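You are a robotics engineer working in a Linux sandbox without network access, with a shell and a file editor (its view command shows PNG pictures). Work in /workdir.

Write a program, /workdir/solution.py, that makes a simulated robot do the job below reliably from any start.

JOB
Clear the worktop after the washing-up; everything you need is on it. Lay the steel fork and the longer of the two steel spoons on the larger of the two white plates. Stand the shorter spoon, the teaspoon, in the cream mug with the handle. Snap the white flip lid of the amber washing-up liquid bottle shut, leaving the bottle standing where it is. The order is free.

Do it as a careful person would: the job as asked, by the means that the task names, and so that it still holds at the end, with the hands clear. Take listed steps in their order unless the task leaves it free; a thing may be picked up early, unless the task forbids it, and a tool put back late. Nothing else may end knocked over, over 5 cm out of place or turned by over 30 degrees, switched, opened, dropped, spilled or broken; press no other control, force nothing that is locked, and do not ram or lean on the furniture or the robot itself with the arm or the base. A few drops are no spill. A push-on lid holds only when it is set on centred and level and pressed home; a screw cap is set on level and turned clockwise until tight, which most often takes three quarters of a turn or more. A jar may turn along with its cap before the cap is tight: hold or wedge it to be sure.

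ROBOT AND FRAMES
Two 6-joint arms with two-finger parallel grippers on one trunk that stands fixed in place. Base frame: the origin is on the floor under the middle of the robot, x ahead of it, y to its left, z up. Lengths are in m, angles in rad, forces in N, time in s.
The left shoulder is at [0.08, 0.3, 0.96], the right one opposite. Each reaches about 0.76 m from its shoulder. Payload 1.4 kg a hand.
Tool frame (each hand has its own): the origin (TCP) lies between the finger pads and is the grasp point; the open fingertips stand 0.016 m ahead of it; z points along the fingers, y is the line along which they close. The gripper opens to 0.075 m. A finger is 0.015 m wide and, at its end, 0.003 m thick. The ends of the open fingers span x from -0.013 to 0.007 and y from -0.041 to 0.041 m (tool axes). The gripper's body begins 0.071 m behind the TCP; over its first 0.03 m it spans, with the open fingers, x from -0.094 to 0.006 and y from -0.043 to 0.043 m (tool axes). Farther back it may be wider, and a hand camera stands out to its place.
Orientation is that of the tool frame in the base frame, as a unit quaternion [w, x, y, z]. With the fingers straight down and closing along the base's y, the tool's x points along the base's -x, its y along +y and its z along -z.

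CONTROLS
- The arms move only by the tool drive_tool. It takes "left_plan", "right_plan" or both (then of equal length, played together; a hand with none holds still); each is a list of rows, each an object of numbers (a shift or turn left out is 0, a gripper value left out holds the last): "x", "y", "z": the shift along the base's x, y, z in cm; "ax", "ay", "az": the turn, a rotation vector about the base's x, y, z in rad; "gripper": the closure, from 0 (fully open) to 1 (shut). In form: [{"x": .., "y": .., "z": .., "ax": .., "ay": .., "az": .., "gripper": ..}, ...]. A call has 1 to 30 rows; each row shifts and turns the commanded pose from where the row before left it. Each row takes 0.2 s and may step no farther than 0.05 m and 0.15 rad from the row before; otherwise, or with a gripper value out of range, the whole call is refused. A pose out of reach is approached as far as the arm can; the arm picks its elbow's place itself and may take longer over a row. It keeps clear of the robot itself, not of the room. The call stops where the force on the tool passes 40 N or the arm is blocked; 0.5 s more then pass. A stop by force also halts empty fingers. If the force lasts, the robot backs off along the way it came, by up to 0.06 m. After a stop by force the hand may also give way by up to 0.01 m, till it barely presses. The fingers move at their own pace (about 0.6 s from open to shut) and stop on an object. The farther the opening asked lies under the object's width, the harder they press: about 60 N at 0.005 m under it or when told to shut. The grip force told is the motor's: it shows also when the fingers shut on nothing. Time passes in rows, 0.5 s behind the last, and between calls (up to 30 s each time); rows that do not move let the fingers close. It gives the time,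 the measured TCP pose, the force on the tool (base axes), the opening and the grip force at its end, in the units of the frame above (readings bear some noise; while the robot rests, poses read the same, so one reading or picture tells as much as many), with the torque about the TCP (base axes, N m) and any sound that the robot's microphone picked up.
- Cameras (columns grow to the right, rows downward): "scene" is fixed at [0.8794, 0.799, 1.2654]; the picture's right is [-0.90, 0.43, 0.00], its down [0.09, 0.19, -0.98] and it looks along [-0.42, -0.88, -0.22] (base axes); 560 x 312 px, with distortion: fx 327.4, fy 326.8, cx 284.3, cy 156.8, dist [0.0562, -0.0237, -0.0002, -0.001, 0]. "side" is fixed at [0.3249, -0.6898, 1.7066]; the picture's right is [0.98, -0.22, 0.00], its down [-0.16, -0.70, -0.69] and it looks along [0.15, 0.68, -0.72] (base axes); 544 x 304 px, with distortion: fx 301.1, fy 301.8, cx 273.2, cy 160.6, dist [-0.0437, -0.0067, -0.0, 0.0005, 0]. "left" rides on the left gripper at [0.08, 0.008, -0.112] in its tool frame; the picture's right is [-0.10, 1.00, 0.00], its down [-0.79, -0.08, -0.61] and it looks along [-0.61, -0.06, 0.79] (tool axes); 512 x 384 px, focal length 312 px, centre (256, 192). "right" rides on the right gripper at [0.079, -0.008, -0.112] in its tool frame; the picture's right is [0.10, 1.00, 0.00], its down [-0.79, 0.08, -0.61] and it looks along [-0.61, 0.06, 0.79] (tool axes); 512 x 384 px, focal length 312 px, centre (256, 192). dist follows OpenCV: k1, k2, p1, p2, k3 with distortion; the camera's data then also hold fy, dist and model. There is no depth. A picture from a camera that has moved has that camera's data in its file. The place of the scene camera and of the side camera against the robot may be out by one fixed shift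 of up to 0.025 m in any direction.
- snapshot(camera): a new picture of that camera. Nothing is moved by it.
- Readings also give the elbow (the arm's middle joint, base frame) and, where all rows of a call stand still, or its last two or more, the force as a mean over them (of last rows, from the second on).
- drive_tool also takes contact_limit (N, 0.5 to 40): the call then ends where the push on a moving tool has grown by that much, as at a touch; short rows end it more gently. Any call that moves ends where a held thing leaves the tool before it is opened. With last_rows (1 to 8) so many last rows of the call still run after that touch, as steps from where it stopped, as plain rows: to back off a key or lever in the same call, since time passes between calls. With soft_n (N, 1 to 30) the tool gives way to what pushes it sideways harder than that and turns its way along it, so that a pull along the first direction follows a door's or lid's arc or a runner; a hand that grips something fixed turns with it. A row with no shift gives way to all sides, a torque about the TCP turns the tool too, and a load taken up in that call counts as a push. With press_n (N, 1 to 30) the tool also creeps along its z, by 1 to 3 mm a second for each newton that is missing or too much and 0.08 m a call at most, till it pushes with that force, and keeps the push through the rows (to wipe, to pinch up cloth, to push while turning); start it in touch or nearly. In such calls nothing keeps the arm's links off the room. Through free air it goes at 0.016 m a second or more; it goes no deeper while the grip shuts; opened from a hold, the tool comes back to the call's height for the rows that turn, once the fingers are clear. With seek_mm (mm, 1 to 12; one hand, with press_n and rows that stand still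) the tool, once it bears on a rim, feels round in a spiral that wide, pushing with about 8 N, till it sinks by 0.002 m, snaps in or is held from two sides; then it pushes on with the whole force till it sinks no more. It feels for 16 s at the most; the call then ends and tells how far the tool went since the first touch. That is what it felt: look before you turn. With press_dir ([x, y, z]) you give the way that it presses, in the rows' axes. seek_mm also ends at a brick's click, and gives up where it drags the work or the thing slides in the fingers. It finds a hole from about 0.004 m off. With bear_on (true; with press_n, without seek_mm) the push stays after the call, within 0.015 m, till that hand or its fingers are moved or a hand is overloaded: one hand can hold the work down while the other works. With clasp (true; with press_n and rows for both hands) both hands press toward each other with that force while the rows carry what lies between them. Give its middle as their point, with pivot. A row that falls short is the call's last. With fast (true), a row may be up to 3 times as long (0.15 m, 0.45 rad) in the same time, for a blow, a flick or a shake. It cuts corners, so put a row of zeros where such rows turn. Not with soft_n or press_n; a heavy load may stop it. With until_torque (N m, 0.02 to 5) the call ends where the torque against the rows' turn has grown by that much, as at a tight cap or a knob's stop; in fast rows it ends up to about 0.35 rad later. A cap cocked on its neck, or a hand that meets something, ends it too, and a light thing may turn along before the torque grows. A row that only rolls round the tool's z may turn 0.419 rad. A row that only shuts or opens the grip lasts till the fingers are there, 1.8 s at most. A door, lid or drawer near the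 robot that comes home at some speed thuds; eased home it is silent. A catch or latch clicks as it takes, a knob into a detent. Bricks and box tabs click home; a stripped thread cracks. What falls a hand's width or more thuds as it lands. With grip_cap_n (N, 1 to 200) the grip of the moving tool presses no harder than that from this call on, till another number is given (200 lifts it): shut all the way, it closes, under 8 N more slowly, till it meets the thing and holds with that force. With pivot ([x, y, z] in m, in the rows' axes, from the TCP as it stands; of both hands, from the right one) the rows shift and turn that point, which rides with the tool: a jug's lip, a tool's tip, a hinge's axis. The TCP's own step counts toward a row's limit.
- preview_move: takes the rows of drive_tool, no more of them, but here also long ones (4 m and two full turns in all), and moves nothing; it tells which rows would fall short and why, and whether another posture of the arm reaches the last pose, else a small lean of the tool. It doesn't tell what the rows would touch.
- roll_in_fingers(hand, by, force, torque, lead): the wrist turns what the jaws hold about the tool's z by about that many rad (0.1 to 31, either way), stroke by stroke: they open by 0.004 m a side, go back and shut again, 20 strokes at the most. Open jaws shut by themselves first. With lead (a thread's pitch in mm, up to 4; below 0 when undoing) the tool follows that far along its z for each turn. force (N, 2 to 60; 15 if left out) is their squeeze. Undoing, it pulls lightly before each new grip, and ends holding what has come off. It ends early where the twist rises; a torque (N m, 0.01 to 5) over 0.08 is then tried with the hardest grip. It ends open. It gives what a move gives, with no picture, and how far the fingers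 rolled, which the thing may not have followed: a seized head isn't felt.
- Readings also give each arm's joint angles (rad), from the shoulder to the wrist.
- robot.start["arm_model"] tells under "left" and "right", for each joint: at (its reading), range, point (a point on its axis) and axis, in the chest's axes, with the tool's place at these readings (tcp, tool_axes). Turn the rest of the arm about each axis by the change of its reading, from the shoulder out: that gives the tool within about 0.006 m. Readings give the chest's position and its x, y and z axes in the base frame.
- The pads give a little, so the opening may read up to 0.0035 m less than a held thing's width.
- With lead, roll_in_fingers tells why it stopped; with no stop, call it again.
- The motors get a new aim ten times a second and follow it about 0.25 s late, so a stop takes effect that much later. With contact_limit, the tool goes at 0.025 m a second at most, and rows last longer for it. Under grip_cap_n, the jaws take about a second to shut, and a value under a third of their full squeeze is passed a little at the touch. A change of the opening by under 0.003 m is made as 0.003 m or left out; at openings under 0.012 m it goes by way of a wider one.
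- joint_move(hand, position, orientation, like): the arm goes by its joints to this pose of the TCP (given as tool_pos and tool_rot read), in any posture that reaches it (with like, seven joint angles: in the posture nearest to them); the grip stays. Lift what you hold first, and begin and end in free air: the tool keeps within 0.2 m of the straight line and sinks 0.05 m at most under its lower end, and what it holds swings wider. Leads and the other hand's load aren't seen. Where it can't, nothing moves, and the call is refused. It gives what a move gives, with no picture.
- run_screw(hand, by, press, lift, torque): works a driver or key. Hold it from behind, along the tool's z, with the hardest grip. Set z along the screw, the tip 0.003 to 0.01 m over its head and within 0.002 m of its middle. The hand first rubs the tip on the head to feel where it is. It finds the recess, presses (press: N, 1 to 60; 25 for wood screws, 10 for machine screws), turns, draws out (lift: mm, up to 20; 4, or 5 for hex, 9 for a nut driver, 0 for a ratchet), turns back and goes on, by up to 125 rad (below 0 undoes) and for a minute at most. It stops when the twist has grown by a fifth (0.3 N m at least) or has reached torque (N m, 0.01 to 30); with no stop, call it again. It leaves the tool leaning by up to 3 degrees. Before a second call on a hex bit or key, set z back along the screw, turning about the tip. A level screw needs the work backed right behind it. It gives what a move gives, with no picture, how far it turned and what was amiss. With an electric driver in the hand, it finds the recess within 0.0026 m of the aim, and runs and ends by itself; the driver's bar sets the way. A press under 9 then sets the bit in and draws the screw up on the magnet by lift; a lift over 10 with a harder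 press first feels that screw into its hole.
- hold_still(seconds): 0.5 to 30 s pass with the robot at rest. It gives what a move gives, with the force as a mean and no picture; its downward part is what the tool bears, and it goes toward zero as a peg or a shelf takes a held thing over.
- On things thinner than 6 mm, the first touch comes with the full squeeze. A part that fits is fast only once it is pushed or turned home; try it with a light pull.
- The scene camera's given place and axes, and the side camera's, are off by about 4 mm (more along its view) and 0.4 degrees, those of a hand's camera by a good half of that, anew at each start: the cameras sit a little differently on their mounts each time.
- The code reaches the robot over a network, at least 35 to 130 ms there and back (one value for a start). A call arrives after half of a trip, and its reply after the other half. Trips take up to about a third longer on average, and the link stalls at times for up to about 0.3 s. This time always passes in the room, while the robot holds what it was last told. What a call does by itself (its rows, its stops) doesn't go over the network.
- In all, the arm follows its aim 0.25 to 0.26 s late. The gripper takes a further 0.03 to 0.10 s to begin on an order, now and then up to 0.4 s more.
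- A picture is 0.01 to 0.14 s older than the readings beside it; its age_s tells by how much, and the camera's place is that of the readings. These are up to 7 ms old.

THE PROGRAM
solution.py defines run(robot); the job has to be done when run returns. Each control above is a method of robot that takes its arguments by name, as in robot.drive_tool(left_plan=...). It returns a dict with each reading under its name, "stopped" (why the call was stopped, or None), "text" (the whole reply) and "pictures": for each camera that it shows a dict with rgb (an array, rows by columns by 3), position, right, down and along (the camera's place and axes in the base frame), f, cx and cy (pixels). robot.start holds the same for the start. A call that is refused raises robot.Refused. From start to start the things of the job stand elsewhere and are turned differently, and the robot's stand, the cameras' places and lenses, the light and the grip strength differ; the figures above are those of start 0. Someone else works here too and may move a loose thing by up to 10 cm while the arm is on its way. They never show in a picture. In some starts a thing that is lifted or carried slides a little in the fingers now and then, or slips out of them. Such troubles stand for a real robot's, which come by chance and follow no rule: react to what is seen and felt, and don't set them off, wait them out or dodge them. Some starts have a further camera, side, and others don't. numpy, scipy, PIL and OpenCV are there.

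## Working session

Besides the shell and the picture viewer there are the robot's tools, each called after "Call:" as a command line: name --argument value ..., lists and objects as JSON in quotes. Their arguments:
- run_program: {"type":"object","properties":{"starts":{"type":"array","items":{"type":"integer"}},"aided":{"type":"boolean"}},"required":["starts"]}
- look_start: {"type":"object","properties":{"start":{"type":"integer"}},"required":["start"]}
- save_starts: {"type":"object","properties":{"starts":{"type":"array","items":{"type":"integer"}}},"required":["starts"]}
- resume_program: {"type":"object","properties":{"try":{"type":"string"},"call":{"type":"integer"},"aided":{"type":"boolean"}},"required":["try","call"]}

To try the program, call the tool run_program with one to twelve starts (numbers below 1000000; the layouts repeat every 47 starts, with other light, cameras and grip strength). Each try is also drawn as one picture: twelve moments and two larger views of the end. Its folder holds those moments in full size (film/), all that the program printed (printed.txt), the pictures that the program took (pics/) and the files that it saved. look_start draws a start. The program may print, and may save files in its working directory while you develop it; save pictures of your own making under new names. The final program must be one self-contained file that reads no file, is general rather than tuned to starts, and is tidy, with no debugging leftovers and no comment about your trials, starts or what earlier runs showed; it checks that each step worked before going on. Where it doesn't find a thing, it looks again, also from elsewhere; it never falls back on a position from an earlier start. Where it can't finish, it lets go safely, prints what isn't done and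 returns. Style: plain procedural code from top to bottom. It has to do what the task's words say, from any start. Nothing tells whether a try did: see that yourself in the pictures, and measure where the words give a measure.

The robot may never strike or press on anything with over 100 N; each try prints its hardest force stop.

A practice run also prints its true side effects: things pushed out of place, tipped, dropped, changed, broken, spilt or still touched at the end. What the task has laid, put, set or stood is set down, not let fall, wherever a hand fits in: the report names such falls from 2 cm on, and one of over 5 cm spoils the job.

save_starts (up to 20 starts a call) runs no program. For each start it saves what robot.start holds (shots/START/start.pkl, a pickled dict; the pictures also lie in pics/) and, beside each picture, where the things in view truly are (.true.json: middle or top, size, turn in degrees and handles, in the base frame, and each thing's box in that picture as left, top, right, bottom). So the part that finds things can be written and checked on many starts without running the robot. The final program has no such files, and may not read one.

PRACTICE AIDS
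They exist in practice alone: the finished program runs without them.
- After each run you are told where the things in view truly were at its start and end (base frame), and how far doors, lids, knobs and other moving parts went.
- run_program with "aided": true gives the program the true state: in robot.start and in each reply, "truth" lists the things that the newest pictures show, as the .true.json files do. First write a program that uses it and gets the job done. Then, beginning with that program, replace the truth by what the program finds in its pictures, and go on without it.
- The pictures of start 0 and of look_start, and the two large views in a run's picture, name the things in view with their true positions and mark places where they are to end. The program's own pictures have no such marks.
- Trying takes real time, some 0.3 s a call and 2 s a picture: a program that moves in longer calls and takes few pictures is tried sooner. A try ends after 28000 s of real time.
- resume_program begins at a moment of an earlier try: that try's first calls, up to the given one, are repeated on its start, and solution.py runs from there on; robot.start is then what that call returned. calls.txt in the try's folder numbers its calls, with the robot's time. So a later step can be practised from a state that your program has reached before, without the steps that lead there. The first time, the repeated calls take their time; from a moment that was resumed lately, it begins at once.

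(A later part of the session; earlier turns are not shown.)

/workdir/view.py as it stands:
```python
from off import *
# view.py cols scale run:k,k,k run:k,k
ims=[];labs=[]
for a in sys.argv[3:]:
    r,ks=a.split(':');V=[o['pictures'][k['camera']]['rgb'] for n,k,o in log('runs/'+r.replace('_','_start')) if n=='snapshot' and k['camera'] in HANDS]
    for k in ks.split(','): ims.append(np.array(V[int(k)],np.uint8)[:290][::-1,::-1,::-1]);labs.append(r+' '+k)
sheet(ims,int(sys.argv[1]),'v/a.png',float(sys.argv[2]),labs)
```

Call:
run_program --starts '[94,95,99,100,101,102,103,104]'

```text
start 94: the program ran to its end; ended at 345 s after 182 calls; force stops 0; side effects: none; picture: runs/033_start94/film.png
truly, at the start (base frame, m): fork middle [0.525, 0.301, 0.911], turned -90.0 degrees; dinner plate middle [0.5, 0.067, 0.912], turned -90.0 degrees; spoon middle [0.49, 0.33, 0.909], turned -90.0 degrees; teaspoon middle [0.449, -0.167, 0.907], turned -21.0 degrees; mug top [0.502, -0.396, 0.907], turned -96.0 degrees; flip lid of the washing-up liquid middle [0.694, 0.012, 1.113], turned to 70.0 degrees (shut 0.0, open 150.0); mug middle [0.5, -0.414, 0.947], turned -96.0 degrees; spray bottle middle [0.5, 0.503, 1.035], turned -90.0 degrees; top drawer unit drawer middle [0.675, 0.29, 0.777], slid to 0.0 (shut 0.0, open 0.665); middle cupboard drawer middle [0.675, -0.27, 0.777], slid to 0.0 (shut 0.0, open 0.665); side plate middle [0.71, 0.455, 0.91], turned -90.0 degrees; sponge middle [0.71, 0.14, 0.916]; second drawer unit drawer middle [0.675, 0.29, 0.633], slid to 0.0 (shut 0.0, open 0.665)
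truly, at the end (base frame, m): fork middle [0.513, 0.051, 0.922], turned -150.0 degrees; dinner plate middle [0.5, 0.067, 0.912], turned -90.0 degrees; spoon middle [0.494, 0.099, 0.921], turned -148.0 degrees; teaspoon middle [0.51, -0.415, 0.97], turned 107.0 degrees; mug top [0.502, -0.396, 0.907], turned -96.0 degrees; flip lid of the washing-up liquid middle [0.703, 0.001, 1.101], turned to -0.0 degrees (shut 0.0, open 150.0); spray bottle middle [0.5, 0.503, 1.035], turned -90.0 degrees; mug middle [0.5, -0.414, 0.947], turned -96.0 degrees
truly, parts that move: flip lid of the washing-up liquid turns from 0 (shut) to 150 (open) degrees: 70 at the start, -0 to 70 on the way, -0 at the end; top drawer unit drawer slides from 0 (shut) to 665 (open) mm: 0 at the start, 0 to 0 on the way, 0 at the end; middle cupboard drawer slides from 0 (shut) to 665 (open) mm: 0 at the start, 0 to 0 on the way, 0 at the end; second drawer unit drawer slides from 0 (shut) to 665 (open) mm: 0 at the start, 0 to 0 on the way, 0 at the end; spray bottle trigger turns from 0 (shut) to 20 (open) degrees: -0 at the start, -0 to -0 on the way, -0 at the end; tank lid turns from 0 (shut) to 160 (open) degrees: 141.2 at the start, 141.2 to 141.2 on the way, 141.2 at the end

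start 95: the program ran to its end; ended at 357 s after 183 calls; force stops 0; side effects: none; picture: runs/033_start95/film.png
truly, at the start (base frame, m): fork middle [0.525, 0.251, 0.911], turned -90.0 degrees; dinner plate middle [0.5, 0.017, 0.912], turned -90.0 degrees; spoon middle [0.425, 0.271, 0.909], turned -89.0 degrees; teaspoon middle [0.423, -0.242, 0.907], turned -62.0 degrees; mug top [0.58, -0.36, 0.907], turned -111.0 degrees; flip lid of the washing-up liquid middle [0.741, -0.091, 1.113], turned to 70.0 degrees (shut 0.0, open 150.0); spray bottle middle [0.5, 0.453, 1.035], turned -90.0 degrees; mug middle [0.574, -0.377, 0.947], turned -111.0 degrees; spray bottle trigger middle [0.5, 0.489, 1.125], turned to -0.0 degrees (shut 0.0, open 20.0); middle cupboard drawer middle [0.675, -0.32, 0.777], slid to 0.0 (shut 0.0, open 0.665); top drawer unit drawer middle [0.675, 0.24, 0.777], slid to 0.0 (shut 0.0, open 0.665); side plate middle [0.71, 0.405, 0.91], turned -90.0 degrees
truly, at the end (base frame, m): fork middle [0.478, 0.028, 0.923], turned -105.0 degrees; dinner plate middle [0.5, 0.018, 0.912], turned -90.0 degrees; spoon middle [0.535, 0.034, 0.921], turned -88.0 degrees; teaspoon middle [0.601, -0.355, 0.971], turned -176.0 degrees; mug top [0.58, -0.36, 0.907], turned -111.0 degrees; flip lid of the washing-up liquid middle [0.75, -0.079, 1.101], turned to -0.0 degrees (shut 0.0, open 150.0); spray bottle middle [0.5, 0.453, 1.035], turned -90.0 degrees; spray bottle trigger middle [0.5, 0.489, 1.125], turned to -0.0 degrees (shut 0.0, open 20.0); mug middle [0.574, -0.377, 0.947], turned -111.0 degrees
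truly, parts that move: flip lid of the washing-up liquid turns from 0 (shut) to 150 (open) degrees: 70 at the start, -0 to 70 on the way, -0 at the end; spray bottle trigger turns from 0 (shut) to 20 (open) degrees: -0 at the start, -0 to -0 on the way, -0 at the end; middle cupboard drawer slides from 0 (shut) to 665 (open) mm: 0 at the start, 0 to 0 on the way, 0 at the end; top drawer unit drawer slides from 0 (shut) to 665 (open) mm: 0 at the start, 0 to 0 on the way, 0 at the end; tank lid turns from 0 (shut) to 160 (open) degrees: 141.2 at the start, 141.2 to 141.2 on the way, 141.2 at the end

start 99: the program ran to its end; ended at 608 s after 299 calls; force stops 0; side effects: none; picture: runs/033_start99/film.png
truly, at the start (base frame, m): fork middle [0.569, 0.24, 0.911], turned -97.0 degrees; dinner plate middle [0.5, -0.033, 0.912], turned -90.0 degrees; spoon middle [0.397, 0.283, 0.909], turned -79.0 degrees; teaspoon middle [0.547, -0.253, 0.907], turned -98.0 degrees; mug top [0.535, -0.509, 0.907], turned -42.0 degrees; flip lid of the washing-up liquid middle [0.706, -0.079, 1.113], turned to 70.0 degrees (shut 0.0, open 150.0); spray bottle middle [0.5, 0.403, 1.035], turned -90.0 degrees; mug middle [0.548, -0.521, 0.947], turned -42.0 degrees; spray bottle trigger middle [0.5, 0.439, 1.125], turned to -0.0 degrees (shut 0.0, open 20.0); middle cupboard drawer middle [0.675, -0.37, 0.777], slid to 0.0 (shut 0.0, open 0.665); top drawer unit drawer middle [0.675, 0.19, 0.777], slid to 0.0 (shut 0.0, open 0.665); side plate middle [0.71, 0.355, 0.91], turned -90.0 degrees
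truly, at the end (base frame, m): fork middle [0.523, -0.02, 0.923], turned -88.0 degrees; dinner plate middle [0.495, -0.024, 0.912], turned -99.0 degrees; spoon middle [0.472, -0.036, 0.923], turned -90.0 degrees; teaspoon middle [0.546, -0.498, 0.968], turned -146.0 degrees; mug top [0.535, -0.509, 0.907], turned -42.0 degrees; flip lid of the washing-up liquid middle [0.709, -0.094, 1.101], turned to -0.0 degrees (shut 0.0, open 150.0); spray bottle middle [0.5, 0.403, 1.035], turned -90.0 degrees; spray bottle trigger middle [0.5, 0.439, 1.125], turned to -0.0 degrees (shut 0.0, open 20.0); mug middle [0.548, -0.521, 0.947], turned -42.0 degrees
truly, parts that move: flip lid of the washing-up liquid turns from 0 (shut) to 150 (open) degrees: 70 at the start, -0 to 70 on the way, -0 at the end; spray bottle trigger turns from 0 (shut) to 20 (open) degrees: -0 at the start, -0 to -0 on the way, -0 at the end; middle cupboard drawer slides from 0 (shut) to 665 (open) mm: 0 at the start, 0 to 0 on the way, 0 at the end; top drawer unit drawer slides from 0 (shut) to 665 (open) mm: 0 at the start, 0 to 0 on the way, 0 at the end; second drawer unit drawer slides from 0 (shut) to 665 (open) mm: 0 at the start, 0 to 0 on the way, 0 at the end; tank lid turns from 0 (shut) to 160 (open) degrees: 141.2 at the start, 141.2 to 141.2 on the way, 141.2 at the end

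start 100: the program ran to its end; ended at 431 s after 232 calls; force stops 0; side effects: none; picture: runs/033_start100/film.png
truly, at the start (base frame, m): fork middle [0.627, 0.2, 0.911], turned 7.0 degrees; dinner plate middle [0.452, -0.074, 0.912], turned -90.0 degrees; spoon middle [0.446, 0.21, 0.909], turned -100.0 degrees; teaspoon middle [0.41, -0.341, 0.907], turned -38.0 degrees; mug top [0.545, -0.331, 0.907], turned -67.0 degrees; flip lid of the washing-up liquid middle [0.756, -0.065, 1.113], turned to 70.0 degrees (shut 0.0, open 150.0); spray bottle middle [0.5, 0.403, 1.035], turned -90.0 degrees; mug middle [0.552, -0.347, 0.947], turned -67.0 degrees; spray bottle trigger middle [0.5, 0.439, 1.125], turned to -0.0 degrees (shut 0.0, open 20.0); middle cupboard drawer middle [0.675, -0.37, 0.777], slid to 0.0 (shut 0.0, open 0.665); top drawer unit drawer middle [0.675, 0.19, 0.777], slid to 0.0 (shut 0.0, open 0.665); side plate middle [0.71, 0.355, 0.91], turned -90.0 degrees
truly, at the end (base frame, m): fork middle [0.446, -0.095, 0.923], turned -15.0 degrees; dinner plate middle [0.45, -0.075, 0.912], turned -91.0 degrees; spoon middle [0.465, -0.056, 0.921], turned 167.0 degrees; teaspoon middle [0.55, -0.348, 0.97], turned 97.0 degrees; mug top [0.545, -0.331, 0.907], turned -66.0 degrees; flip lid of the washing-up liquid middle [0.741, -0.065, 1.101], turned to -0.0 degrees (shut 0.0, open 150.0); spray bottle middle [0.5, 0.403, 1.035], turned -90.0 degrees; spray bottle trigger middle [0.5, 0.439, 1.125], turned to -0.0 degrees (shut 0.0, open 20.0); mug middle [0.552, -0.347, 0.947], turned -66.0 degrees
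truly, parts that move: flip lid of the washing-up liquid turns from 0 (shut) to 150 (open) degrees: 70 at the start, -0 to 70 on the way, -0 at the end; spray bottle trigger turns from 0 (shut) to 20 (open) degrees: -0 at the start, -0 to -0 on the way, -0 at the end; middle cupboard drawer slides from 0 (shut) to 665 (open) mm: 0 at the start, 0 to 0 on the way, 0 at the end; top drawer unit drawer slides from 0 (shut) to 665 (open) mm: 0 at the start, 0 to 0 on the way, 0 at the end; second drawer unit drawer slides from 0 (shut) to 665 (open) mm: 0 at the start, 0 to 0 on the way, 0 at the end; tank lid turns from 0 (shut) to 160 (open) degrees: 141.2 at the start, 141.2 to 141.2 on the way, 141.2 at the end

start 101: the program ran to its end; ended at 400 s after 202 calls; force stops 0; side effects: none; picture: runs/033_start101/film.png
truly, at the start (base frame, m): fork middle [0.418, 0.325, 0.911], turned 90.0 degrees; dinner plate middle [0.471, 0.012, 0.912], turned -179.0 degrees; spoon middle [0.49, 0.28, 0.909], turned -90.0 degrees; teaspoon middle [0.441, -0.203, 0.907], turned 129.0 degrees; mug top [0.537, -0.401, 0.907], turned 127.0 degrees; flip lid of the washing-up liquid middle [0.687, -0.041, 1.113], turned to 70.0 degrees (shut 0.0, open 150.0); mug middle [0.526, -0.387, 0.947], turned 127.0 degrees; spray bottle middle [0.5, 0.453, 1.035], turned -90.0 degrees; middle cupboard drawer middle [0.675, -0.32, 0.777], slid to 0.0 (shut 0.0, open 0.665); side plate middle [0.71, 0.405, 0.91], turned -90.0 degrees
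truly, at the end (base frame, m): fork middle [0.467, 0.031, 0.923], turned 15.0 degrees; dinner plate middle [0.471, 0.012, 0.912], turned -179.0 degrees; spoon middle [0.485, -0.005, 0.921], turned -166.0 degrees; teaspoon middle [0.543, -0.417, 0.968], turned 113.0 degrees; mug top [0.537, -0.401, 0.907], turned 127.0 degrees; flip lid of the washing-up liquid middle [0.7, -0.049, 1.101], turned to -0.0 degrees (shut 0.0, open 150.0); spray bottle middle [0.5, 0.453, 1.035], turned -90.0 degrees; mug middle [0.526, -0.387, 0.947], turned 127.0 degrees
truly, parts that move: flip lid of the washing-up liquid turns from 0 (shut) to 150 (open) degrees: 70 at the start, -0 to 70 on the way, -0 at the end; middle cupboard drawer slides from 0 (shut) to 665 (open) mm: 0 at the start, 0 to 0 on the way, 0 at the end; spray bottle trigger turns from 0 (shut) to 20 (open) degrees: -0 at the start, -0 to -0 on the way, -0 at the end; top drawer unit drawer slides from 0 (shut) to 665 (open) mm: 0 at the start, 0 to 0 on the way, 0 at the end; second drawer unit drawer slides from 0 (shut) to 665 (open) mm: 0 at the start, 0 to 0 on the way, 0 at the end; tank lid turns from 0 (shut) to 160 (open) degrees: 141.2 at the start, 141.2 to 141.2 on the way, 141.2 at the end

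start 102: the program ran to its end; ended at 377 s after 195 calls; force stops 0; side effects: none; picture: runs/033_start102/film.png
truly, at the start (base frame, m): fork middle [0.565, 0.283, 0.911], turned 88.0 degrees; dinner plate middle [0.5, 0.017, 0.912], turned -90.0 degrees; spoon middle [0.49, 0.28, 0.909], turned -90.0 degrees; teaspoon middle [0.423, -0.218, 0.907], turned 96.0 degrees; mug top [0.49, -0.43, 0.907], turned 147.0 degrees; flip lid of the washing-up liquid middle [0.762, -0.086, 1.113], turned to 70.0 degrees (shut 0.0, open 150.0); mug middle [0.475, -0.42, 0.947], turned 147.0 degrees; spray bottle middle [0.5, 0.453, 1.035], turned -90.0 degrees; middle cupboard drawer middle [0.675, -0.32, 0.777], slid to 0.0 (shut 0.0, open 0.665); top drawer unit drawer middle [0.675, 0.24, 0.777], slid to 0.0 (shut 0.0, open 0.665); side plate middle [0.71, 0.405, 0.91], turned -90.0 degrees; second drawer unit drawer middle [0.675, 0.24, 0.633], slid to 0.0 (shut 0.0, open 0.665)
truly, at the end (base frame, m): fork middle [0.487, 0.029, 0.923], turned 46.0 degrees; dinner plate middle [0.5, 0.017, 0.912], turned -90.0 degrees; spoon middle [0.525, 0.002, 0.921], turned -151.0 degrees; teaspoon middle [0.496, -0.448, 0.969], turned 103.0 degrees; mug top [0.49, -0.43, 0.907], turned 148.0 degrees; flip lid of the washing-up liquid middle [0.761, -0.102, 1.101], turned to -0.0 degrees (shut 0.0, open 150.0); mug middle [0.475, -0.42, 0.947], turned 148.0 degrees; spray bottle middle [0.5, 0.453, 1.035], turned -90.0 degrees
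truly, parts that move: flip lid of the washing-up liquid turns from 0 (shut) to 150 (open) degrees: 70 at the start, -0 to 70 on the way, -0 at the end; middle cupboard drawer slides from 0 (shut) to 665 (open) mm: 0 at the start, 0 to 0 on the way, 0 at the end; top drawer unit drawer slides from 0 (shut) to 665 (open) mm: 0 at the start, 0 to 0 on the way, 0 at the end; second drawer unit drawer slides from 0 (shut) to 665 (open) mm: 0 at the start, 0 to 0 on the way, 0 at the end; spray bottle trigger turns from 0 (shut) to 20 (open) degrees: -0 at the start, -0 to -0 on the way, -0 at the end; tank lid turns from 0 (shut) to 160 (open) degrees: 141.2 at the start, 141.2 to 141.2 on the way, 141.2 at the end

start 103: the program ran to its end; ended at 343 s after 184 calls; force stops 0; side effects: none; picture: runs/033_start103/film.png
truly, at the start (base frame, m): fork middle [0.475, 0.351, 0.911], turned -90.0 degrees; dinner plate middle [0.45, 0.117, 0.912], turned -90.0 degrees; spoon middle [0.44, 0.38, 0.909], turned -90.0 degrees; teaspoon middle [0.486, -0.156, 0.907], turned -135.0 degrees; mug top [0.492, -0.379, 0.907], turned 87.0 degrees; flip lid of the washing-up liquid middle [0.685, 0.068, 1.113], turned to 70.0 degrees (shut 0.0, open 150.0); spray bottle middle [0.45, 0.553, 1.035], turned -90.0 degrees; mug middle [0.493, -0.361, 0.947], turned 87.0 degrees
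truly, at the end (base frame, m): fork middle [0.443, 0.138, 0.922], turned -150.0 degrees; dinner plate middle [0.45, 0.117, 0.912], turned -90.0 degrees; spoon middle [0.471, 0.103, 0.921], turned -150.0 degrees; teaspoon middle [0.504, -0.391, 0.968], turned 141.0 degrees; mug top [0.492, -0.379, 0.907], turned 87.0 degrees; flip lid of the washing-up liquid middle [0.673, 0.077, 1.101], turned to -0.0 degrees (shut 0.0, open 150.0); spray bottle middle [0.45, 0.553, 1.035], turned -90.0 degrees; mug middle [0.493, -0.361, 0.947], turned 87.0 degrees
truly, parts that move: flip lid of the washing-up liquid turns from 0 (shut) to 150 (open) degrees: 70 at the start, -0 to 70.9 on the way, -0 at the end; spray bottle trigger turns from 0 (shut) to 20 (open) degrees: -0 at the start, -0 to -0 on the way, -0 at the end; tank lid turns from 0 (shut) to 160 (open) degrees: 141.2 at the start, 141.2 to 141.2 on the way, 141.2 at the end; top drawer unit drawer slides from 0 (shut) to 665 (open) mm: 0 at the start, 0 to 0 on the way, 0 at the end; middle cupboard drawer slides from 0 (shut) to 665 (open) mm: 0 at the start, 0 to 0 on the way, 0 at the end

start 104: the program ran to its end; ended at 482 s after 251 calls; force stops 0; side effects: none; picture: runs/033_start104/film.png
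truly, at the start (base frame, m): fork middle [0.525, 0.351, 0.911], turned -90.0 degrees; dinner plate middle [0.476, 0.101, 0.912], turned 180.0 degrees; spoon middle [0.404, 0.47, 0.909], turned 100.0 degrees; teaspoon middle [0.544, -0.121, 0.907], turned 58.0 degrees; mug top [0.43, -0.29, 0.907], turned 147.0 degrees; flip lid of the washing-up liquid middle [0.725, 0.043, 1.113], turned to 70.0 degrees (shut 0.0, open 150.0); mug middle [0.415, -0.28, 0.947], turned 147.0 degrees; spray bottle middle [0.5, 0.553, 1.035], turned -90.0 degrees; spray bottle trigger middle [0.5, 0.589, 1.125], turned to -0.0 degrees (shut 0.0, open 20.0); side plate middle [0.71, 0.505, 0.91], turned -90.0 degrees; middle cupboard drawer middle [0.675, -0.22, 0.777], slid to 0.0 (shut 0.0, open 0.665)
truly, at the end (base frame, m): fork middle [0.486, 0.083, 0.923], turned -149.0 degrees; dinner plate middle [0.476, 0.101, 0.912], turned 180.0 degrees; spoon middle [0.453, 0.118, 0.921], turned 26.0 degrees; teaspoon middle [0.444, -0.274, 0.971], turned -156.0 degrees; mug top [0.43, -0.29, 0.907], turned 147.0 degrees; flip lid of the washing-up liquid middle [0.712, 0.052, 1.101], turned to -0.0 degrees (shut 0.0, open 150.0); mug middle [0.415, -0.28, 0.947], turned 147.0 degrees; spray bottle middle [0.5, 0.553, 1.035], turned -90.0 degrees; spray bottle trigger middle [0.5, 0.589, 1.125], turned to -0.0 degrees (shut 0.0, open 20.0)
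truly, parts that move: flip lid of the washing-up liquid turns from 0 (shut) to 150 (open) degrees: 70 at the start, -0 to 72.7 on the way, -0 at the end; spray bottle trigger turns from 0 (shut) to 20 (open) degrees: -0 at the start, -0 to -0 on the way, -0 at the end; middle cupboard drawer slides from 0 (shut) to 665 (open) mm: 0 at the start, 0 to 0 on the way, 0 at the end; top drawer unit drawer slides from 0 (shut) to 665 (open) mm: 0 at the start, 0 to 0 on the way, 0 at the end; second drawer unit drawer slides from 0 (shut) to 665 (open) mm: 0 at the start, 0 to 0 on the way, 0 at the end
```

```bash
cd /workdir && python anom.py 33 | cut -c1-200; echo; grep -v "^   \(way\|press\)" runs/033_start99/dbg.txt | cut -c1-160 | sed -n 18,120p
```

```text
## 033_start100
== fork left H t30 b0 s-36 plate
  lifted c80 tipz 32 err [ -2 -1 -13] [ 0.2 1.9 -0.2] F [ 8. -2. 0.] w 0.0081 52.0
== spoon left B t30 b-9 s-10 plate
  !!call 111 stopped in row 8 (left hand): the held thing left the tool; the commanded pose is now the measured one None
  MISSED c111 tipz 41 err [-1 0 41] [ 0.2 0.8 -0.4] F [ 0. 1. -0.] w 0.0 40.0
  == spoon left B t30 b-9 s-10 plate
  !!call 134 stopped in row 8 (left hand): the held thing left the tool; the commanded pose is now the measured one None
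  over c134 tipz 57 err [ 3 192 12] [ 0.2 5.3 65.5] F [-0. 0. 0.] w 0.0 39.1
  == spoon left B t30 b-4 s-10 plate
== teaspoon right H t30 b0 s-32 mug
  !!call 187 stopped in row 7 (right hand): the held thing left the tool; the commanded pose is now the measured one None
  over c187 tipz 64 err [-167 -33 -149] [ 64.5 -71. -97.5] F [ 3. 0. -2.] w 0.0 40.4
  == teaspoon right H t30 b0 s-32 mug
  confirm teaspoon v52 [ 0 0 -11] seen 1.0 score 0.38
  confirm teaspoon v53 [0 0 0] seen 1.0 score 0.32
  in mug 0.33 [ 0.562 -0.374 1.017] 59
## 033_start101
== spoon left B t20 b-9 s-10 plate
  confirm spoon v29 [ 1 1 11] seen 0.82 score -0.01
  MISSED c112 tipz 18 err [-2 -7 17] [-0.2 0.2 -0.3] F [-2. 0. -1.] w 0.026 0.2
  == spoon left B t20 b-9 s-10 plate
  confirm mug v40 [12 -5 0] seen 1.0 score 0.88
## 033_start102
## 033_start103
== teaspoon right B t10 b0 s-28 mug
  lifted c159 tipz 48 err [16 6 3] [ 1.7 -3.9 -0.1] F [-7. -3. -5.] w 0.0067 52.9
## 033_start104
== spoon left H t20 b-4 s-10 plate
  !!call 117 stopped in row 8 (left hand): the held thing left the tool; the commanded pose is now the measured one None
  over c117 tipz 60 err [ 8 208 15] [-0.1 -0.4 40.6] F [ 1. -0. 0.] w 0.0 37.8
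  == spoon left H t10 b0 s-9 plate
  == teaspoon right H t20 b-4 s8 None
  == teaspoon right B t-10 b0 s-18 mug
  !!call 202 stopped in row 7 (right hand): the held thing left the tool; the commanded pose is now the measured one None
  MISSED c202 tipz 37 err [ 2 0 37] [-0.4 0.3 0.3] F [-1. -2. -1.] w 0.0 37.2
  == teaspoon right B t-10 b0 s-25 mug
## 033_start94
## 033_start95
== fork left B t-0 b-9 s-16 plate
  lifted c89 tipz 48 err [ 0 13 2] [ 0.1 -0.2 -0.1] F [-5. -1. -2.] w 0.007 50.6
## 033_start99
== fork left B t30 b-15 s4 plate
  confirm fork v21 [ 4 1 -1] seen 0.79 score 0.0
  == fork left B t-0 b-22 s2 plate
  !!call 105 stopped in row 9 (left hand): the held thing left the tool; the commanded pose is now the measured one None
  over c105 tipz 62 err [39 79 16] [-0.4 -0.1 2.8] F [-1. 0. -1.] w 0.0 45.6
  == fork left B t20 b-22 s4 plate
  confirm fork v30 [ 0 -2 52] seen 0.82 score 0.28
  == fork left B t20 b-22 s4 plate
  confirm fork v34 [-1 -3 42] seen 0.82 score 0.29
  confirm fork v35 [ 0 -3 42] seen 0.82 score 0.28
  down c132 tipz 32 err [ 2 -2 17] [-1.2 -1.2 -0.2] F [-2. 0. 6.] w 0.0244 0.3
  MISSED c133 tipz 30 err [ 5 -3 14] [-1.3 -1.5 -0.5] F [-2. 0. 6.] w 0.0 45.6
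  == fork left B t40 b-15 s4 plate
  confirm fork v39 [-1 -3 32] seen 0.93 score 0.21
  == fork left B t40 b-15 s4 plate
  confirm fork v43 [-3 -7 42] seen 0.86 score 0.24
  confirm fork v44 [ -3 -7 136] seen 0.82 score 0.33
  down c165 tipz 32 err [ 0 -6 18] [-1.1 -0.9 -0.9] F [-8. 1. 4.] w 0.0244 0.1
  MISSED c166 tipz 30 err [10 -4 15] [-1.8 -2.6 -0.3] F [-5. 3. 2.] w 0.0 46.1
  == fork right B t40 b0 s4 plate
  confirm fork v48 [ 1 -5 74] seen 0.86 score 0.24
  == fork right B t30 b-9 s4 plate
  confirm fork v53 [1 3 0] seen 0.96 score 0.3
== spoon left H t30 b4 s-10 plate
  confirm spoon v59 [ 1 4 -32] seen 0.89 score 0.37

  confirm bottle v20 [0 0 0] seen 0.87 score 0.85
  confirm bottle v20 [0 0 0] seen 0.94 score 0.87
lid [12.  0.] 0.56 21
== fork left B t30 b-15 s4 plate
  hover c79 tipz 68 err [-2  3  4] [-0.4 -0.1 -0.2] F [-9.  4. -4.] w 0.0 45.2
  confirm fork v21 [ 4  1 -1] seen 0.79 score 0.0
note fork [ 0.602  0.182  4.593 -0.     0.    -0.004] 0.81 v22+3
== fork left B t-0 b-22 s2 plate
  hover c90 tipz 75 err [-2 -1  4] [-0.1 -0.4 -0.4] F [-10.   2.  -4.] w 0.0 45.4
  confirm fork v25 [0 0 0] seen 0.82 score 0.61
  confirm fork v26 [1 0 0] seen 0.86 score 0.58
  near c98 tipz 19 err [ 1  0 -1] [-0.2 -0.   0.2] F [-2.  0.  0.] w 0.0244 0.2
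  down c100 tipz 6 err [1 1 5] [-0.3 -0.4  0.3] F [-6.  2.  4.] w 0.0244 0.0
  drawn c102 tipz 10 err [ 5 -2  8] [-0.6 -1.6  0.1] F [-3. -0. -2.] w 0.0019 60.0
  lifted c104 tipz 41 err [-1  1 -5] [-0.3  0.8  0.1] F [-4.  0. -2.] w 0.0019 60.3
  !!call 105 stopped in row 9 (left hand): the held thing left the tool; the commanded pose is now the measured one None
  over c105 tipz 62 err [39 79 16] [-0.4 -0.1  2.8] F [-1.  0. -1.] w 0.0 45.6
note fork [0.58  0.077 4.009 0.014 0.15  0.148] 0.58 v27+3
== fork left B t20 b-22 s4 plate
  hover c114 tipz 88 err [-4 -1  4] [ 0.1 -0.2 -0.6] F [-2.  0. -1.] w 0.0 45.9
  confirm fork v30 [ 0 -2 52] seen 0.82 score 0.28
note fork [0.58  0.076 4.03  0.014 0.15  0.064] 0.75 v31+3
== fork left B t20 b-22 s4 plate
  hover c125 tipz 87 err [-3 -2  4] [ 0.1  0.1 -0.4] F [-9.  4. -4.] w 0.0 32.2
  confirm fork v34 [-1 -3 42] seen 0.82 score 0.29
  confirm fork v35 [ 0 -3 42] seen 0.82 score 0.28
  near c131 tipz 33 err [ 1  1 -1] [-0.1 -0.1  0.3] F [ 4. -1.  3.] w 0.0244 0.1
  down c132 tipz 32 err [ 2 -2 17] [-1.2 -1.2 -0.2] F [-2.  0.  6.] w 0.0244 0.3
  MISSED c133 tipz 30 err [ 5 -3 14] [-1.3 -1.5 -0.5] F [-2.  0.  6.] w 0.0 45.6
note fork [ 0.59   0.06   3.658  0.014  0.135 -0.032] 0.57 v36+3
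== fork left B t40 b-15 s4 plate
  hover c145 tipz 81 err [-3 -1  6] [ 0.1  0.2 -0.4] F [-1.  0.  1.] w 0.0 46.1
  confirm fork v39 [-1 -3 32] seen 0.93 score 0.21
note fork [ 0.59   0.061  3.658  0.014  0.135 -0.   ] 0.78 v40+3
== fork left B t40 b-15 s4 plate
  hover c156 tipz 79 err [-3  2  4] [ 0.2  0.3 -0.2] F [-11.   8.  -4.] w 0.0 43.8
  confirm fork v43 [-3 -7 42] seen 0.86 score 0.24
  confirm fork v44 [ -3  -7 136] seen 0.82 score 0.33
  near c164 tipz 33 err [ 2 -1  2] [-0.2 -0.2 -0.1] F [ 2. -2.  2.] w 0.0244 0.0
  down c165 tipz 32 err [ 0 -6 18] [-1.1 -0.9 -0.9] F [-8.  1.  4.] w 0.0244 0.1
  MISSED c166 tipz 30 err [10 -4 15] [-1.8 -2.6 -0.3] F [-5.  3.  2.] w 0.0 46.1
note fork [ 0.559  0.07   4.189  0.017 -0.09  -0.06 ] 0.65 v45+3
== fork right B t40 b0 s4 plate
  hover c179 tipz 73 err [ 0 -3  4] [-0.3  0.2 -0.2] F [-7. -4. -2.] w 0.0 46.5
  confirm fork v48 [ 1 -5 74] seen 0.86 score 0.24
note fork [ 0.559  0.065  4.289  0.015 -0.12  -0.032] 0.64 v49+3
== fork right B t30 b-9 s4 plate
  hover c190 tipz 79 err [ 1 -1  4] [-0.1  0.1 -0.4] F [-10.  -5.  -4.] w 0.0 45.0
  confirm fork v52 [ 0 -1  0] seen 0.82 score 0.42
  confirm fork v53 [1 3 0] seen 0.96 score 0.3
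  near c196 tipz 31 err [1 0 0] [ 0.   0.3 -0.2] F [-8. -6. -2.] w 0.0241 0.1
  down c198 tipz 24 err [4 2 8] [ 0.5 -0.5 -0.3] F [4. 2. 8.] w 0.0241 0.0
  lifted c201 tipz 63 err [2 0 3] [0.1 0.2 0.1] F [-3. -2. -2.] w 0.0052 59.5
  over c204 tipz 46 err [ 0 -1  0] [-0.  -0.1  0.3] F [ 2.  1. -1.] w 0.0052 60.3
  confirm plate v54 [5 0 0] seen 0.33 score 0.69
  low c210 tipz 20 err [ 0  0 -1] [ 0.2 -0.1 -0.1] F [ 1.  1. -0.] w 0.0052 60.2
  confirm plate v55 [-1 -1  0] seen 0.31 score 0.77
  end c212 tipz 20 err [0 1 4] [ 0.3 -0.  -0. ] F [8. 4. 5.] w 0.0052 60.2
note fork [ 0.524 -0.023 -1.55   0.013 -0.09   0.088] 1.02 v56+3
== spoon left H t30 b4 s-10 plate
  hover c224 tipz 66 err [-2  2  1] [ 0.4 -0.2  0.6] F [-3. -1. -0.] w 0.0 46.4
  confirm spoon v59 [  1   4 -32] seen 0.89 score 0.37
  confirm spoon v60 [ 0 -1 10] seen 0.54 score 0.55
  near c232 tipz 15 err [-1 -1 -2] [ 0.   0.4 -0. ] F [-2.  0. -2.] w 0.0252 0.2
  down c233 tipz 6 err [3 2 5] [-0.  -0.6  0.7] F [1. 4. 8.] w 0.0252 0.5
  lifted c236 tipz 39 err [-2  0 -7] [-0.   1.   0.3] F [-0. -1. -2.] w 0.007 60.2
  over c239 tipz 44 err [ 0 -1 -1] [ 0.2  0.2 -0. ] F [-6.  4. -3.] w 0.007 59.8
  confirm plate v61 [-1  0  0] seen 0.31 score 0.83
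  low c243 tipz 21 err [ 0  0 -1] [-0.2  0.1  0.2] F [ 5. -2.  2.] w 0.007 60.5
  confirm plate v62 [0 0 0] seen 0.28 score 0.66
  end c245 tipz 19 err [ 2 -1  3] [-0.5 -0.3  0.1] F [ 6. -3.  4.] w 0.007 60.2
note spoon [ 0.471 -0.041 -1.54   0.016 -0.015  0.24 ] 0.83 v63+3
  confirm mug v66 [ 3 -6  0] seen 1.0 score 0.93
== teaspoon right B t-0 b-9 s-16 mug
  hover c259 tipz 57 err [ 2 -3  2] [ 0.3  0.  -0.6] F [5. 1. 3.] w 0.0 42.7
  confirm teaspoon v67 [  4  -2 -10] seen 0.82 score 0.64
  confirm teaspoon v68 [0 0 0] seen 0.82 score 0.65
  near c266 tipz 20 err [0 0 0] [-0.2  0.2  0.1] F [-5. -1. -1.] w 0.0244 0.2
  down c268 tipz 1 err [2 1 0] [-0.1 -0.3  0. ] F [6. 2. 5.] w 0.0244 0.3
  lifted c271 tipz 48 err [1 0 3] [-0.1 -0.2  0.1] F [-7. -2. -3.] w 0.0059 60.2
  over c275 tipz 205 err [0 0 3] [-0.  -0.3  0.1] F [ 8. -8.  6.] w 0.0059 60.1
  confirm mug v69 [0 0 0] seen 0.0 score 0.0
  low c281 tipz 94 err [ 0  0 -3] [0.2 0.3 0.2] F [ 2. -1. -1.] w 0.0059 60.0
  confirm mug v70 [1 0 0] seen 0.52 score 0.91
  end c283 tipz 91 err [-1  0  0] [0.1 0.3 0.2] F [ 4. -3.  1.] w 0.0059 60.4
in mug 0.59 [ 0.571 -0.477  1.017] 74
  confirm plate v74 [-2  3  0] seen 0.99 score 0.8
  confirm fork v75 [-1  2  0] seen 1.0 score 0.4
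  confirm spoon v76 [-1  3  0] seen 1.0 score 0.35
Done: lid shut
Done: fork on the plate
Done: spoon on the plate
Done: teaspoon in the mug
```

```bash
cd /workdir && cat src/p4_cutlery.py && python view.py 3 1 033_99:29,30,33,35,38,44
```

```text
# ---------------------------------------------------------------- finding the cutlery

# Place along the piece, half width and height over the worktop, in millimetres, handle first.
SPOON_PROFILE = np.array([
    [-94.5, 3.5, 3], [-88, 6.3, 2.5], [-68, 6, 2], [-40, 5.4, 6], [-15, 4, 10.7], [12, 3, 15],
    [29, 3.7, 15.7], [34, 6, 14.5], [39, 12.5, 13], [47, 17.4, 11.4], [61, 20, 10.8],
    [75, 17.6, 11.3], [87, 12, 12.4], [94.5, 3.5, 13]])
FORK_PROFILE = np.array([
    [-97, 3.5, 3], [-92, 5.8, 2.7], [-72, 5.7, 2.4], [-45, 5, 5.8], [-16, 4, 9], [7, 3, 11.3],
    [16, 3.9, 11.2], [24, 7.5, 10], [35, 11.5, 7.3], [48, 12.5, 3], [60, 12.5, 1.8],
    [70, 12.3, 4.5], [84, 11.8, 12.8], [97, 11.3, 20.5]])
PROFILES = {"fork": FORK_PROFILE * 0.001, "spoon": SPOON_PROFILE * 0.001,
            "teaspoon": SPOON_PROFILE * 0.00074}
# Share of the way from a piece's middle to its tip at which it balances.
BALANCE = 0.33
# How each piece can be rolled at rest: face up, face down, or the fork on either edge.
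ROLLS = {"fork": [0, np.pi, -1.73, 1.73], "spoon": [0, np.pi], "teaspoon": [0, np.pi]}


def edges_at(view, pixels, blur):
    """Strength times doubled direction of a picture's edges at some pixels, and whether these are free."""
    if blur not in view["derived"]:
        rows, columns = np.gradient(cv2.GaussianBlur(brightness(view), (0, 0), 0.7))
        free = np.float32(view["free"] == 255)
        grain = cv2.medianBlur(cv2.convertScaleAbs(np.hypot(rows, columns), alpha=4000), 31) / 4000
        scale = free / (columns**2 + rows**2 + np.float32(np.clip(0.006 + 2.5 * grain, 0, 0.05)) ** 2)
        field = np.dstack([(rows**2 - columns**2) * scale, -2 * rows * columns * scale, free])
        view["derived"][blur] = np.int16(10000 * cv2.GaussianBlur(field, (0, 0), blur))
    return np.float32(sample(view["derived"][blur], pixels)) / 10000


def edge_support(views, strokes, blur):
    """How well the pictures show an edge along each stroke, from -1 to 1; 0 where none sees it."""
    total, weight = 0, 0.05
    for view in views:
        ends = project(view, strokes)
        x, y = np.moveaxis(ends[..., 1, :] - ends[..., 0, :], -1, 0)
        field = edges_at(view, 0.5 * (ends[..., 0, :] + ends[..., 1, :]), blur)
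        total += (x * x - y * y) * field[..., 0] + 2 * x * y * field[..., 1]
        weight += (x * x + y * y) * field[..., 2]
    return total / weight


def outline(profile):
    """Short strokes along both sides of a piece of cutlery, those of the handle first."""
    along = np.r_[np.linspace(profile[0, 0], profile[6, 0], 15)[:-1],
                  np.interp(np.linspace(6, 13, 15), np.arange(14), profile[:, 0])]
    side = np.column_stack([np.interp(along, profile[:, 0], column) for column in profile.T])
    sides = np.stack([side, side * [1, -1, 1]], 1)
    return np.stack([sides[:-1], sides[1:]], 2).reshape(-1, 2, 3)


def ground(job, points):
    """How high the plate stands over the worktop under each point."""
    if "plate" not in job["things"]:
        return np.zeros(points.shape[:-1])
    out = norm(points[..., :2] - job["things"]["plate"]["pose"][:2])
    return np.interp(out, [0.07, 0.092, PLATE_RADIUS], [0.006, 0.0185, PLATE_RIM], right=0)


def borne(job, points):
    """Tell whether each point is over the worktop or the plate."""
    return on_worktop(job, points, -0.05) | (ground(job, points) > 0)


def resting(job, name, poses):
    """The poses with the lift and slope at which a piece rests there on the worktop or the plate.
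    An end that reaches no farther than the plate's rim lies under it, unless the given pose is lifted."""
    profile, slopes, rolls = PROFILES[name], np.float32(np.arange(-20, 21) * 0.015), np.array(ROLLS[name])
    given, poses = poses[:, 3], poses * [1, 1, 1, 0, 0, 1]
    side = rolls[np.abs(poses[:, 5:] - rolls).argmin(-1)]
    rocking = np.where(side == 0, 0.32, 0.1)
    poses[:, 5] = np.clip(poses[:, 5], side - rocking, side + rocking)
    underside = np.maximum(profile[:, 2] - 0.6 * profile[:, 1], 0)
    hull = laid_at(np.stack([profile, profile * [1, -1, 1], profile * [1, 0, 0] + underside[:, None] * UP]), poses)
    heights, depths = ground(job, hull), TOP - hull[..., 2]
    low = (given < depths.max((1, 2)) + 0.002) & (ground(job, poses) == 0)
    heights[low & ((heights == 0) | (heights > 0.0185)).all((1, 2))] = 0
    needs = np.float32(heights + depths).max(1)
    lifts = (needs[:, None] - slopes[:, None] * np.float32(profile[:, 0])).max(-1)
    lowest = np.argmin(lifts + slopes * BALANCE * profile[-1, 0], axis=-1)
    poses[:, 3], poses[:, 4] = lifts[np.arange(len(poses)), lowest], slopes[lowest]
    return poses


def both_halves(values):
    """A mean of each row of values in which its weaker half counts most."""
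    halves = values.reshape(len(values), 2, -1).mean(-1)
    return 0.5 * (halves.min(-1) + halves.mean(-1))


def piece_scores(job, views, name, poses, blur):
    """How well both the handle and the head of a piece show at each pose."""
    return both_halves(edge_support(views, laid_at(outline(PROFILES[name]), resting(job, name, poses)), blur))


def surround(name, margin):
    """Points all round a piece of cutlery."""
    side = PROFILES[name] + [0, margin, 0]
    side[[0, -1]] += [[-margin, -margin, 0], [margin, -margin, 0]]
    return np.vstack([side, side * [1, -1, 1]])


def openness(job, views, points):
    """How surely each point lies over the plate's well or the bare worktop."""
    heights = ground(job, points)
    return np.maximum(colour_share(views, "bare", points), (heights > 0) & (heights < 0.02))


def apartness(job, views, name, poses):
    """How far a piece at each pose is set off from its ground and from other things: 1 if it lies free.
    It counts less along the plate's rim, and more where its head glitters on the blank plate."""
    on_edge = np.abs(np.sin(poses[:, 5, None, None])) > 0.7
    spines = laid_at(PROFILES[name] * [1, 0, 1], poses) + 0.85 * on_edge * PROFILES[name][:, 1:2] * UP
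    flat = np.column_stack([poses[:, :5], np.pi * np.round(poses[:, 5] / np.pi)])
    around = both_halves(openness(job, views, laid_at(surround(name, 0.008), flat)))
    apart = np.clip((around - colour_share(views, "bare", spines).mean(-1)) / 0.4, 0, 1)
    lines = np.linspace(spines[:, 0, :2], spines[:, -1, :2], 20, axis=1)
    apart *= borne(job, lines).mean(-1) > 0.3
    heights = ground(job, lines)
    across_well = (heights < 0.0065).mean(-1) > 0.47
    glitter = np.minimum(4 * colour_share(views, "mottled", spines[:, 5:]).mean(-1), 1 + 0.5 * across_well)
    apart *= np.select([(heights > 0.02).mean(-1) > 0.4, heights.all(-1)], [0.6, glitter], 1)
    for other in PROFILES.keys() & job["things"].keys() - {name}:
        taken = np.linspace(*laid_at(PROFILES[other][[0, -1]] * [1, 0, 1], job["things"][other]["pose"]), 60)
        away = KDTree(taken[:, :2]).query(lines)[0]
        apart *= ((away < 0.009).mean(-1) < 0.35) * (1 - 0.7 * np.exp(-(away / 0.026) ** 2).mean(-1))
    return apart


def handle_spots(job, views, near, reach):
    """Places and headings, seen from above, where edges on the ground run one way for a stretch."""
    points = map_points(TOP + 0.006, 0.003)
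    points[..., 2] += ground(job, points)
    total, weight = 0, 1.0
    for view in views:
        pixels = project(view, points)
        field = edges_at(view, pixels, 1.5)
        edge = field[..., 0] + 1j * field[..., 1]
        ahead = onto_level(view, pixels + level(np.angle(edge) / 2)[..., :2], points[..., 2:])
        nearness = norm(points - view["place"]) ** -2
        total += nearness * np.abs(edge) * np.exp(2j * heading(ahead - points))
        weight += nearness * field[..., 2]
    fused = ndimage.gaussian_filter(total / weight, 1.5) * (norm(points[..., :2] - near[:2]) < reach)
    fused *= ndimage.uniform_filter(openness(job, views, points) * borne(job, points), 13)
    best = np.argsort(-np.abs(fused), axis=None)[:min(3000, (np.abs(fused) > 0.05).sum() + 1)]
    return points.reshape(-1, 3)[best], np.angle(fused).ravel()[best] / 2


def refine_piece(job, views, name, poses, blurs=(3.0, 1.5, 0.6)):
    """The best poses near the given ones, and their scores."""
    for blur, step in zip(blurs, (0.003, 0.0015, 0.0007)):
        poses, scores = climb(lambda tried: piece_scores(job, views, name, tried, blur), poses,
                              step * np.array([1, 1, 14, 0, 0, 40]), 6)
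    return resting(job, name, poses), scores


def distinct_best(poses, scores, count, spacing):
    """The best of the poses that differ from each other."""
    poses, kept = poses[np.argsort(-scores)], []
    while len(poses) and len(kept) < count:
        kept.append(poses[0].copy())
        turned = np.abs(wrap(poses[:, [2, 5]] - poses[0, [2, 5]])).sum(-1)
        poses = poses[norm(poses[:, :2] - poses[0, :2]) + 0.07 * turned > spacing]
    return np.array(kept)


def running_on(views, name, poses):
    """How clearly edges go on beyond both ends of a piece at each pose, as those of a rim would."""
    beyond = PROFILES[name][-1, 0] + np.linspace([0.01, 0.02], [0.04, 0.05], 4)
    strokes = np.array([[[[end * x, y, 0.004] for x in pair] for pair in beyond for y in (-0.005, 0.005)]
                        for end in (-1, 1)])
    return np.maximum(edge_support(views, laid_at(strokes, poses), 1.5).mean(-1).min(-1) - 0.2, 0)


def find_piece(job, views, name, near, reach):
    """The pose within reach of an expected one at which a piece's outline fits best, and its score.
    A piece is likelier at the very place, face up, and on the plate just as it was laid there."""
    spots, ways = handle_spots(job, views, near, reach)
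    pick, flip, swing, roll = combinations(np.arange(len(spots)), [0, np.pi], [-0.11, 0, 0.11], ROLLS[name])
    facing = ways[pick] + flip + swing
    ahead = PROFILES[name][-1, 0] * np.array([0.4, 0.1, 0.6, -0.1])[pick % 4]
    poses = flat_poses(spots[pick] + ahead[:, None] * level(facing), facing)
    poses[:, 5] = roll
    scores = in_batches(lambda some: piece_scores(job, views, name, some, 2.0)
                        * (0.5 + apartness(job, views, name, some)), poses)
    poses = distinct_best(poses, scores * np.where(roll == 0, 1, 0.8), 240, 0.01)
    poses, scores = climb(lambda tried: piece_scores(job, views, name, tried, 1.0), poses,
                          [0.003, 0.003, 0.04, 0, 0, 0], 3)
    poses = distinct_best(poses, scores * (0.2 + apartness(job, views, name, poses)), 24, 0.015)
    propped = refine_piece(job, views, name, poses[:4] + [0, 0, 0, PLATE_RIM, 0, 0])[0]
    poses, scores = refine_piece(job, views, name, np.vstack([poses, propped, near]), (1.0, 1.0, 0.6))
    scores = (scores - running_on(views, name, poses)) * apartness(job, views, name, poses)
    same_place = np.exp(-(norm(poses[:, :2] - near[:2]) / 0.05) ** 2)
    as_laid = np.exp(-(wrap(poses[:, 2] - near[2]) / 0.15) ** 2) * (ground(job, poses) > 0)
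    scores += 0.1 * same_place * (1 + as_laid) - 0.1 * (np.abs(poses[:, 5]) > 1)
    global DBG; DBG = poses, scores  #DBG
    return poses[scores.argmax()], scores.max()


def find_leaning_handle(views, mug):
    """The top of the spoon handle that best fits leaning on the mug's rim from inside, and its score.
    Only what shows within the mug's mouth or beyond its rim counts, since the rim has edges of its own."""
    middle = np.r_[mug[:2], TOP + MUG_RIM]
    lean, skew, out = combinations(np.radians(np.arange(0, 360, 1.5)), np.radians(np.arange(-45, 46, 15)),
                                   [-0.012, 0, 0.012, 0.024])
    rests = middle + 0.034 * level(lean)
    ways = rests - np.r_[mug[:2], TOP + MUG_FLOOR] + out[:, None] * level(lean + skew)
    spines = rests[:, None] + np.linspace(-0.05, 0.025, 13)[:, None] * (ways / norm(ways)[:, None])[:, None]
    widths = np.linspace(0.0023, 0.0045, 13)[:, None] * level(lean[:, None, None] + [[-np.pi / 2], [np.pi / 2]])
    sides = spines[:, None] + widths
    strokes, total, count = np.stack([sides[:, :, :-1], sides[:, :, 1:]], -2), 0, 8
    for view in views:
        through = norm(onto_level(view, project(view, strokes.mean(-2)), middle[2]) - middle)
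        shown = (through < 0.031) | (through > 0.045) & (strokes[..., 0, 2] > middle[2])
        total += (shown * edge_support([view], strokes, 0.6)).sum((1, 2))
        count += shown.sum((1, 2))
    return spines[np.argmax(total / count), -1], np.max(total / count)
```

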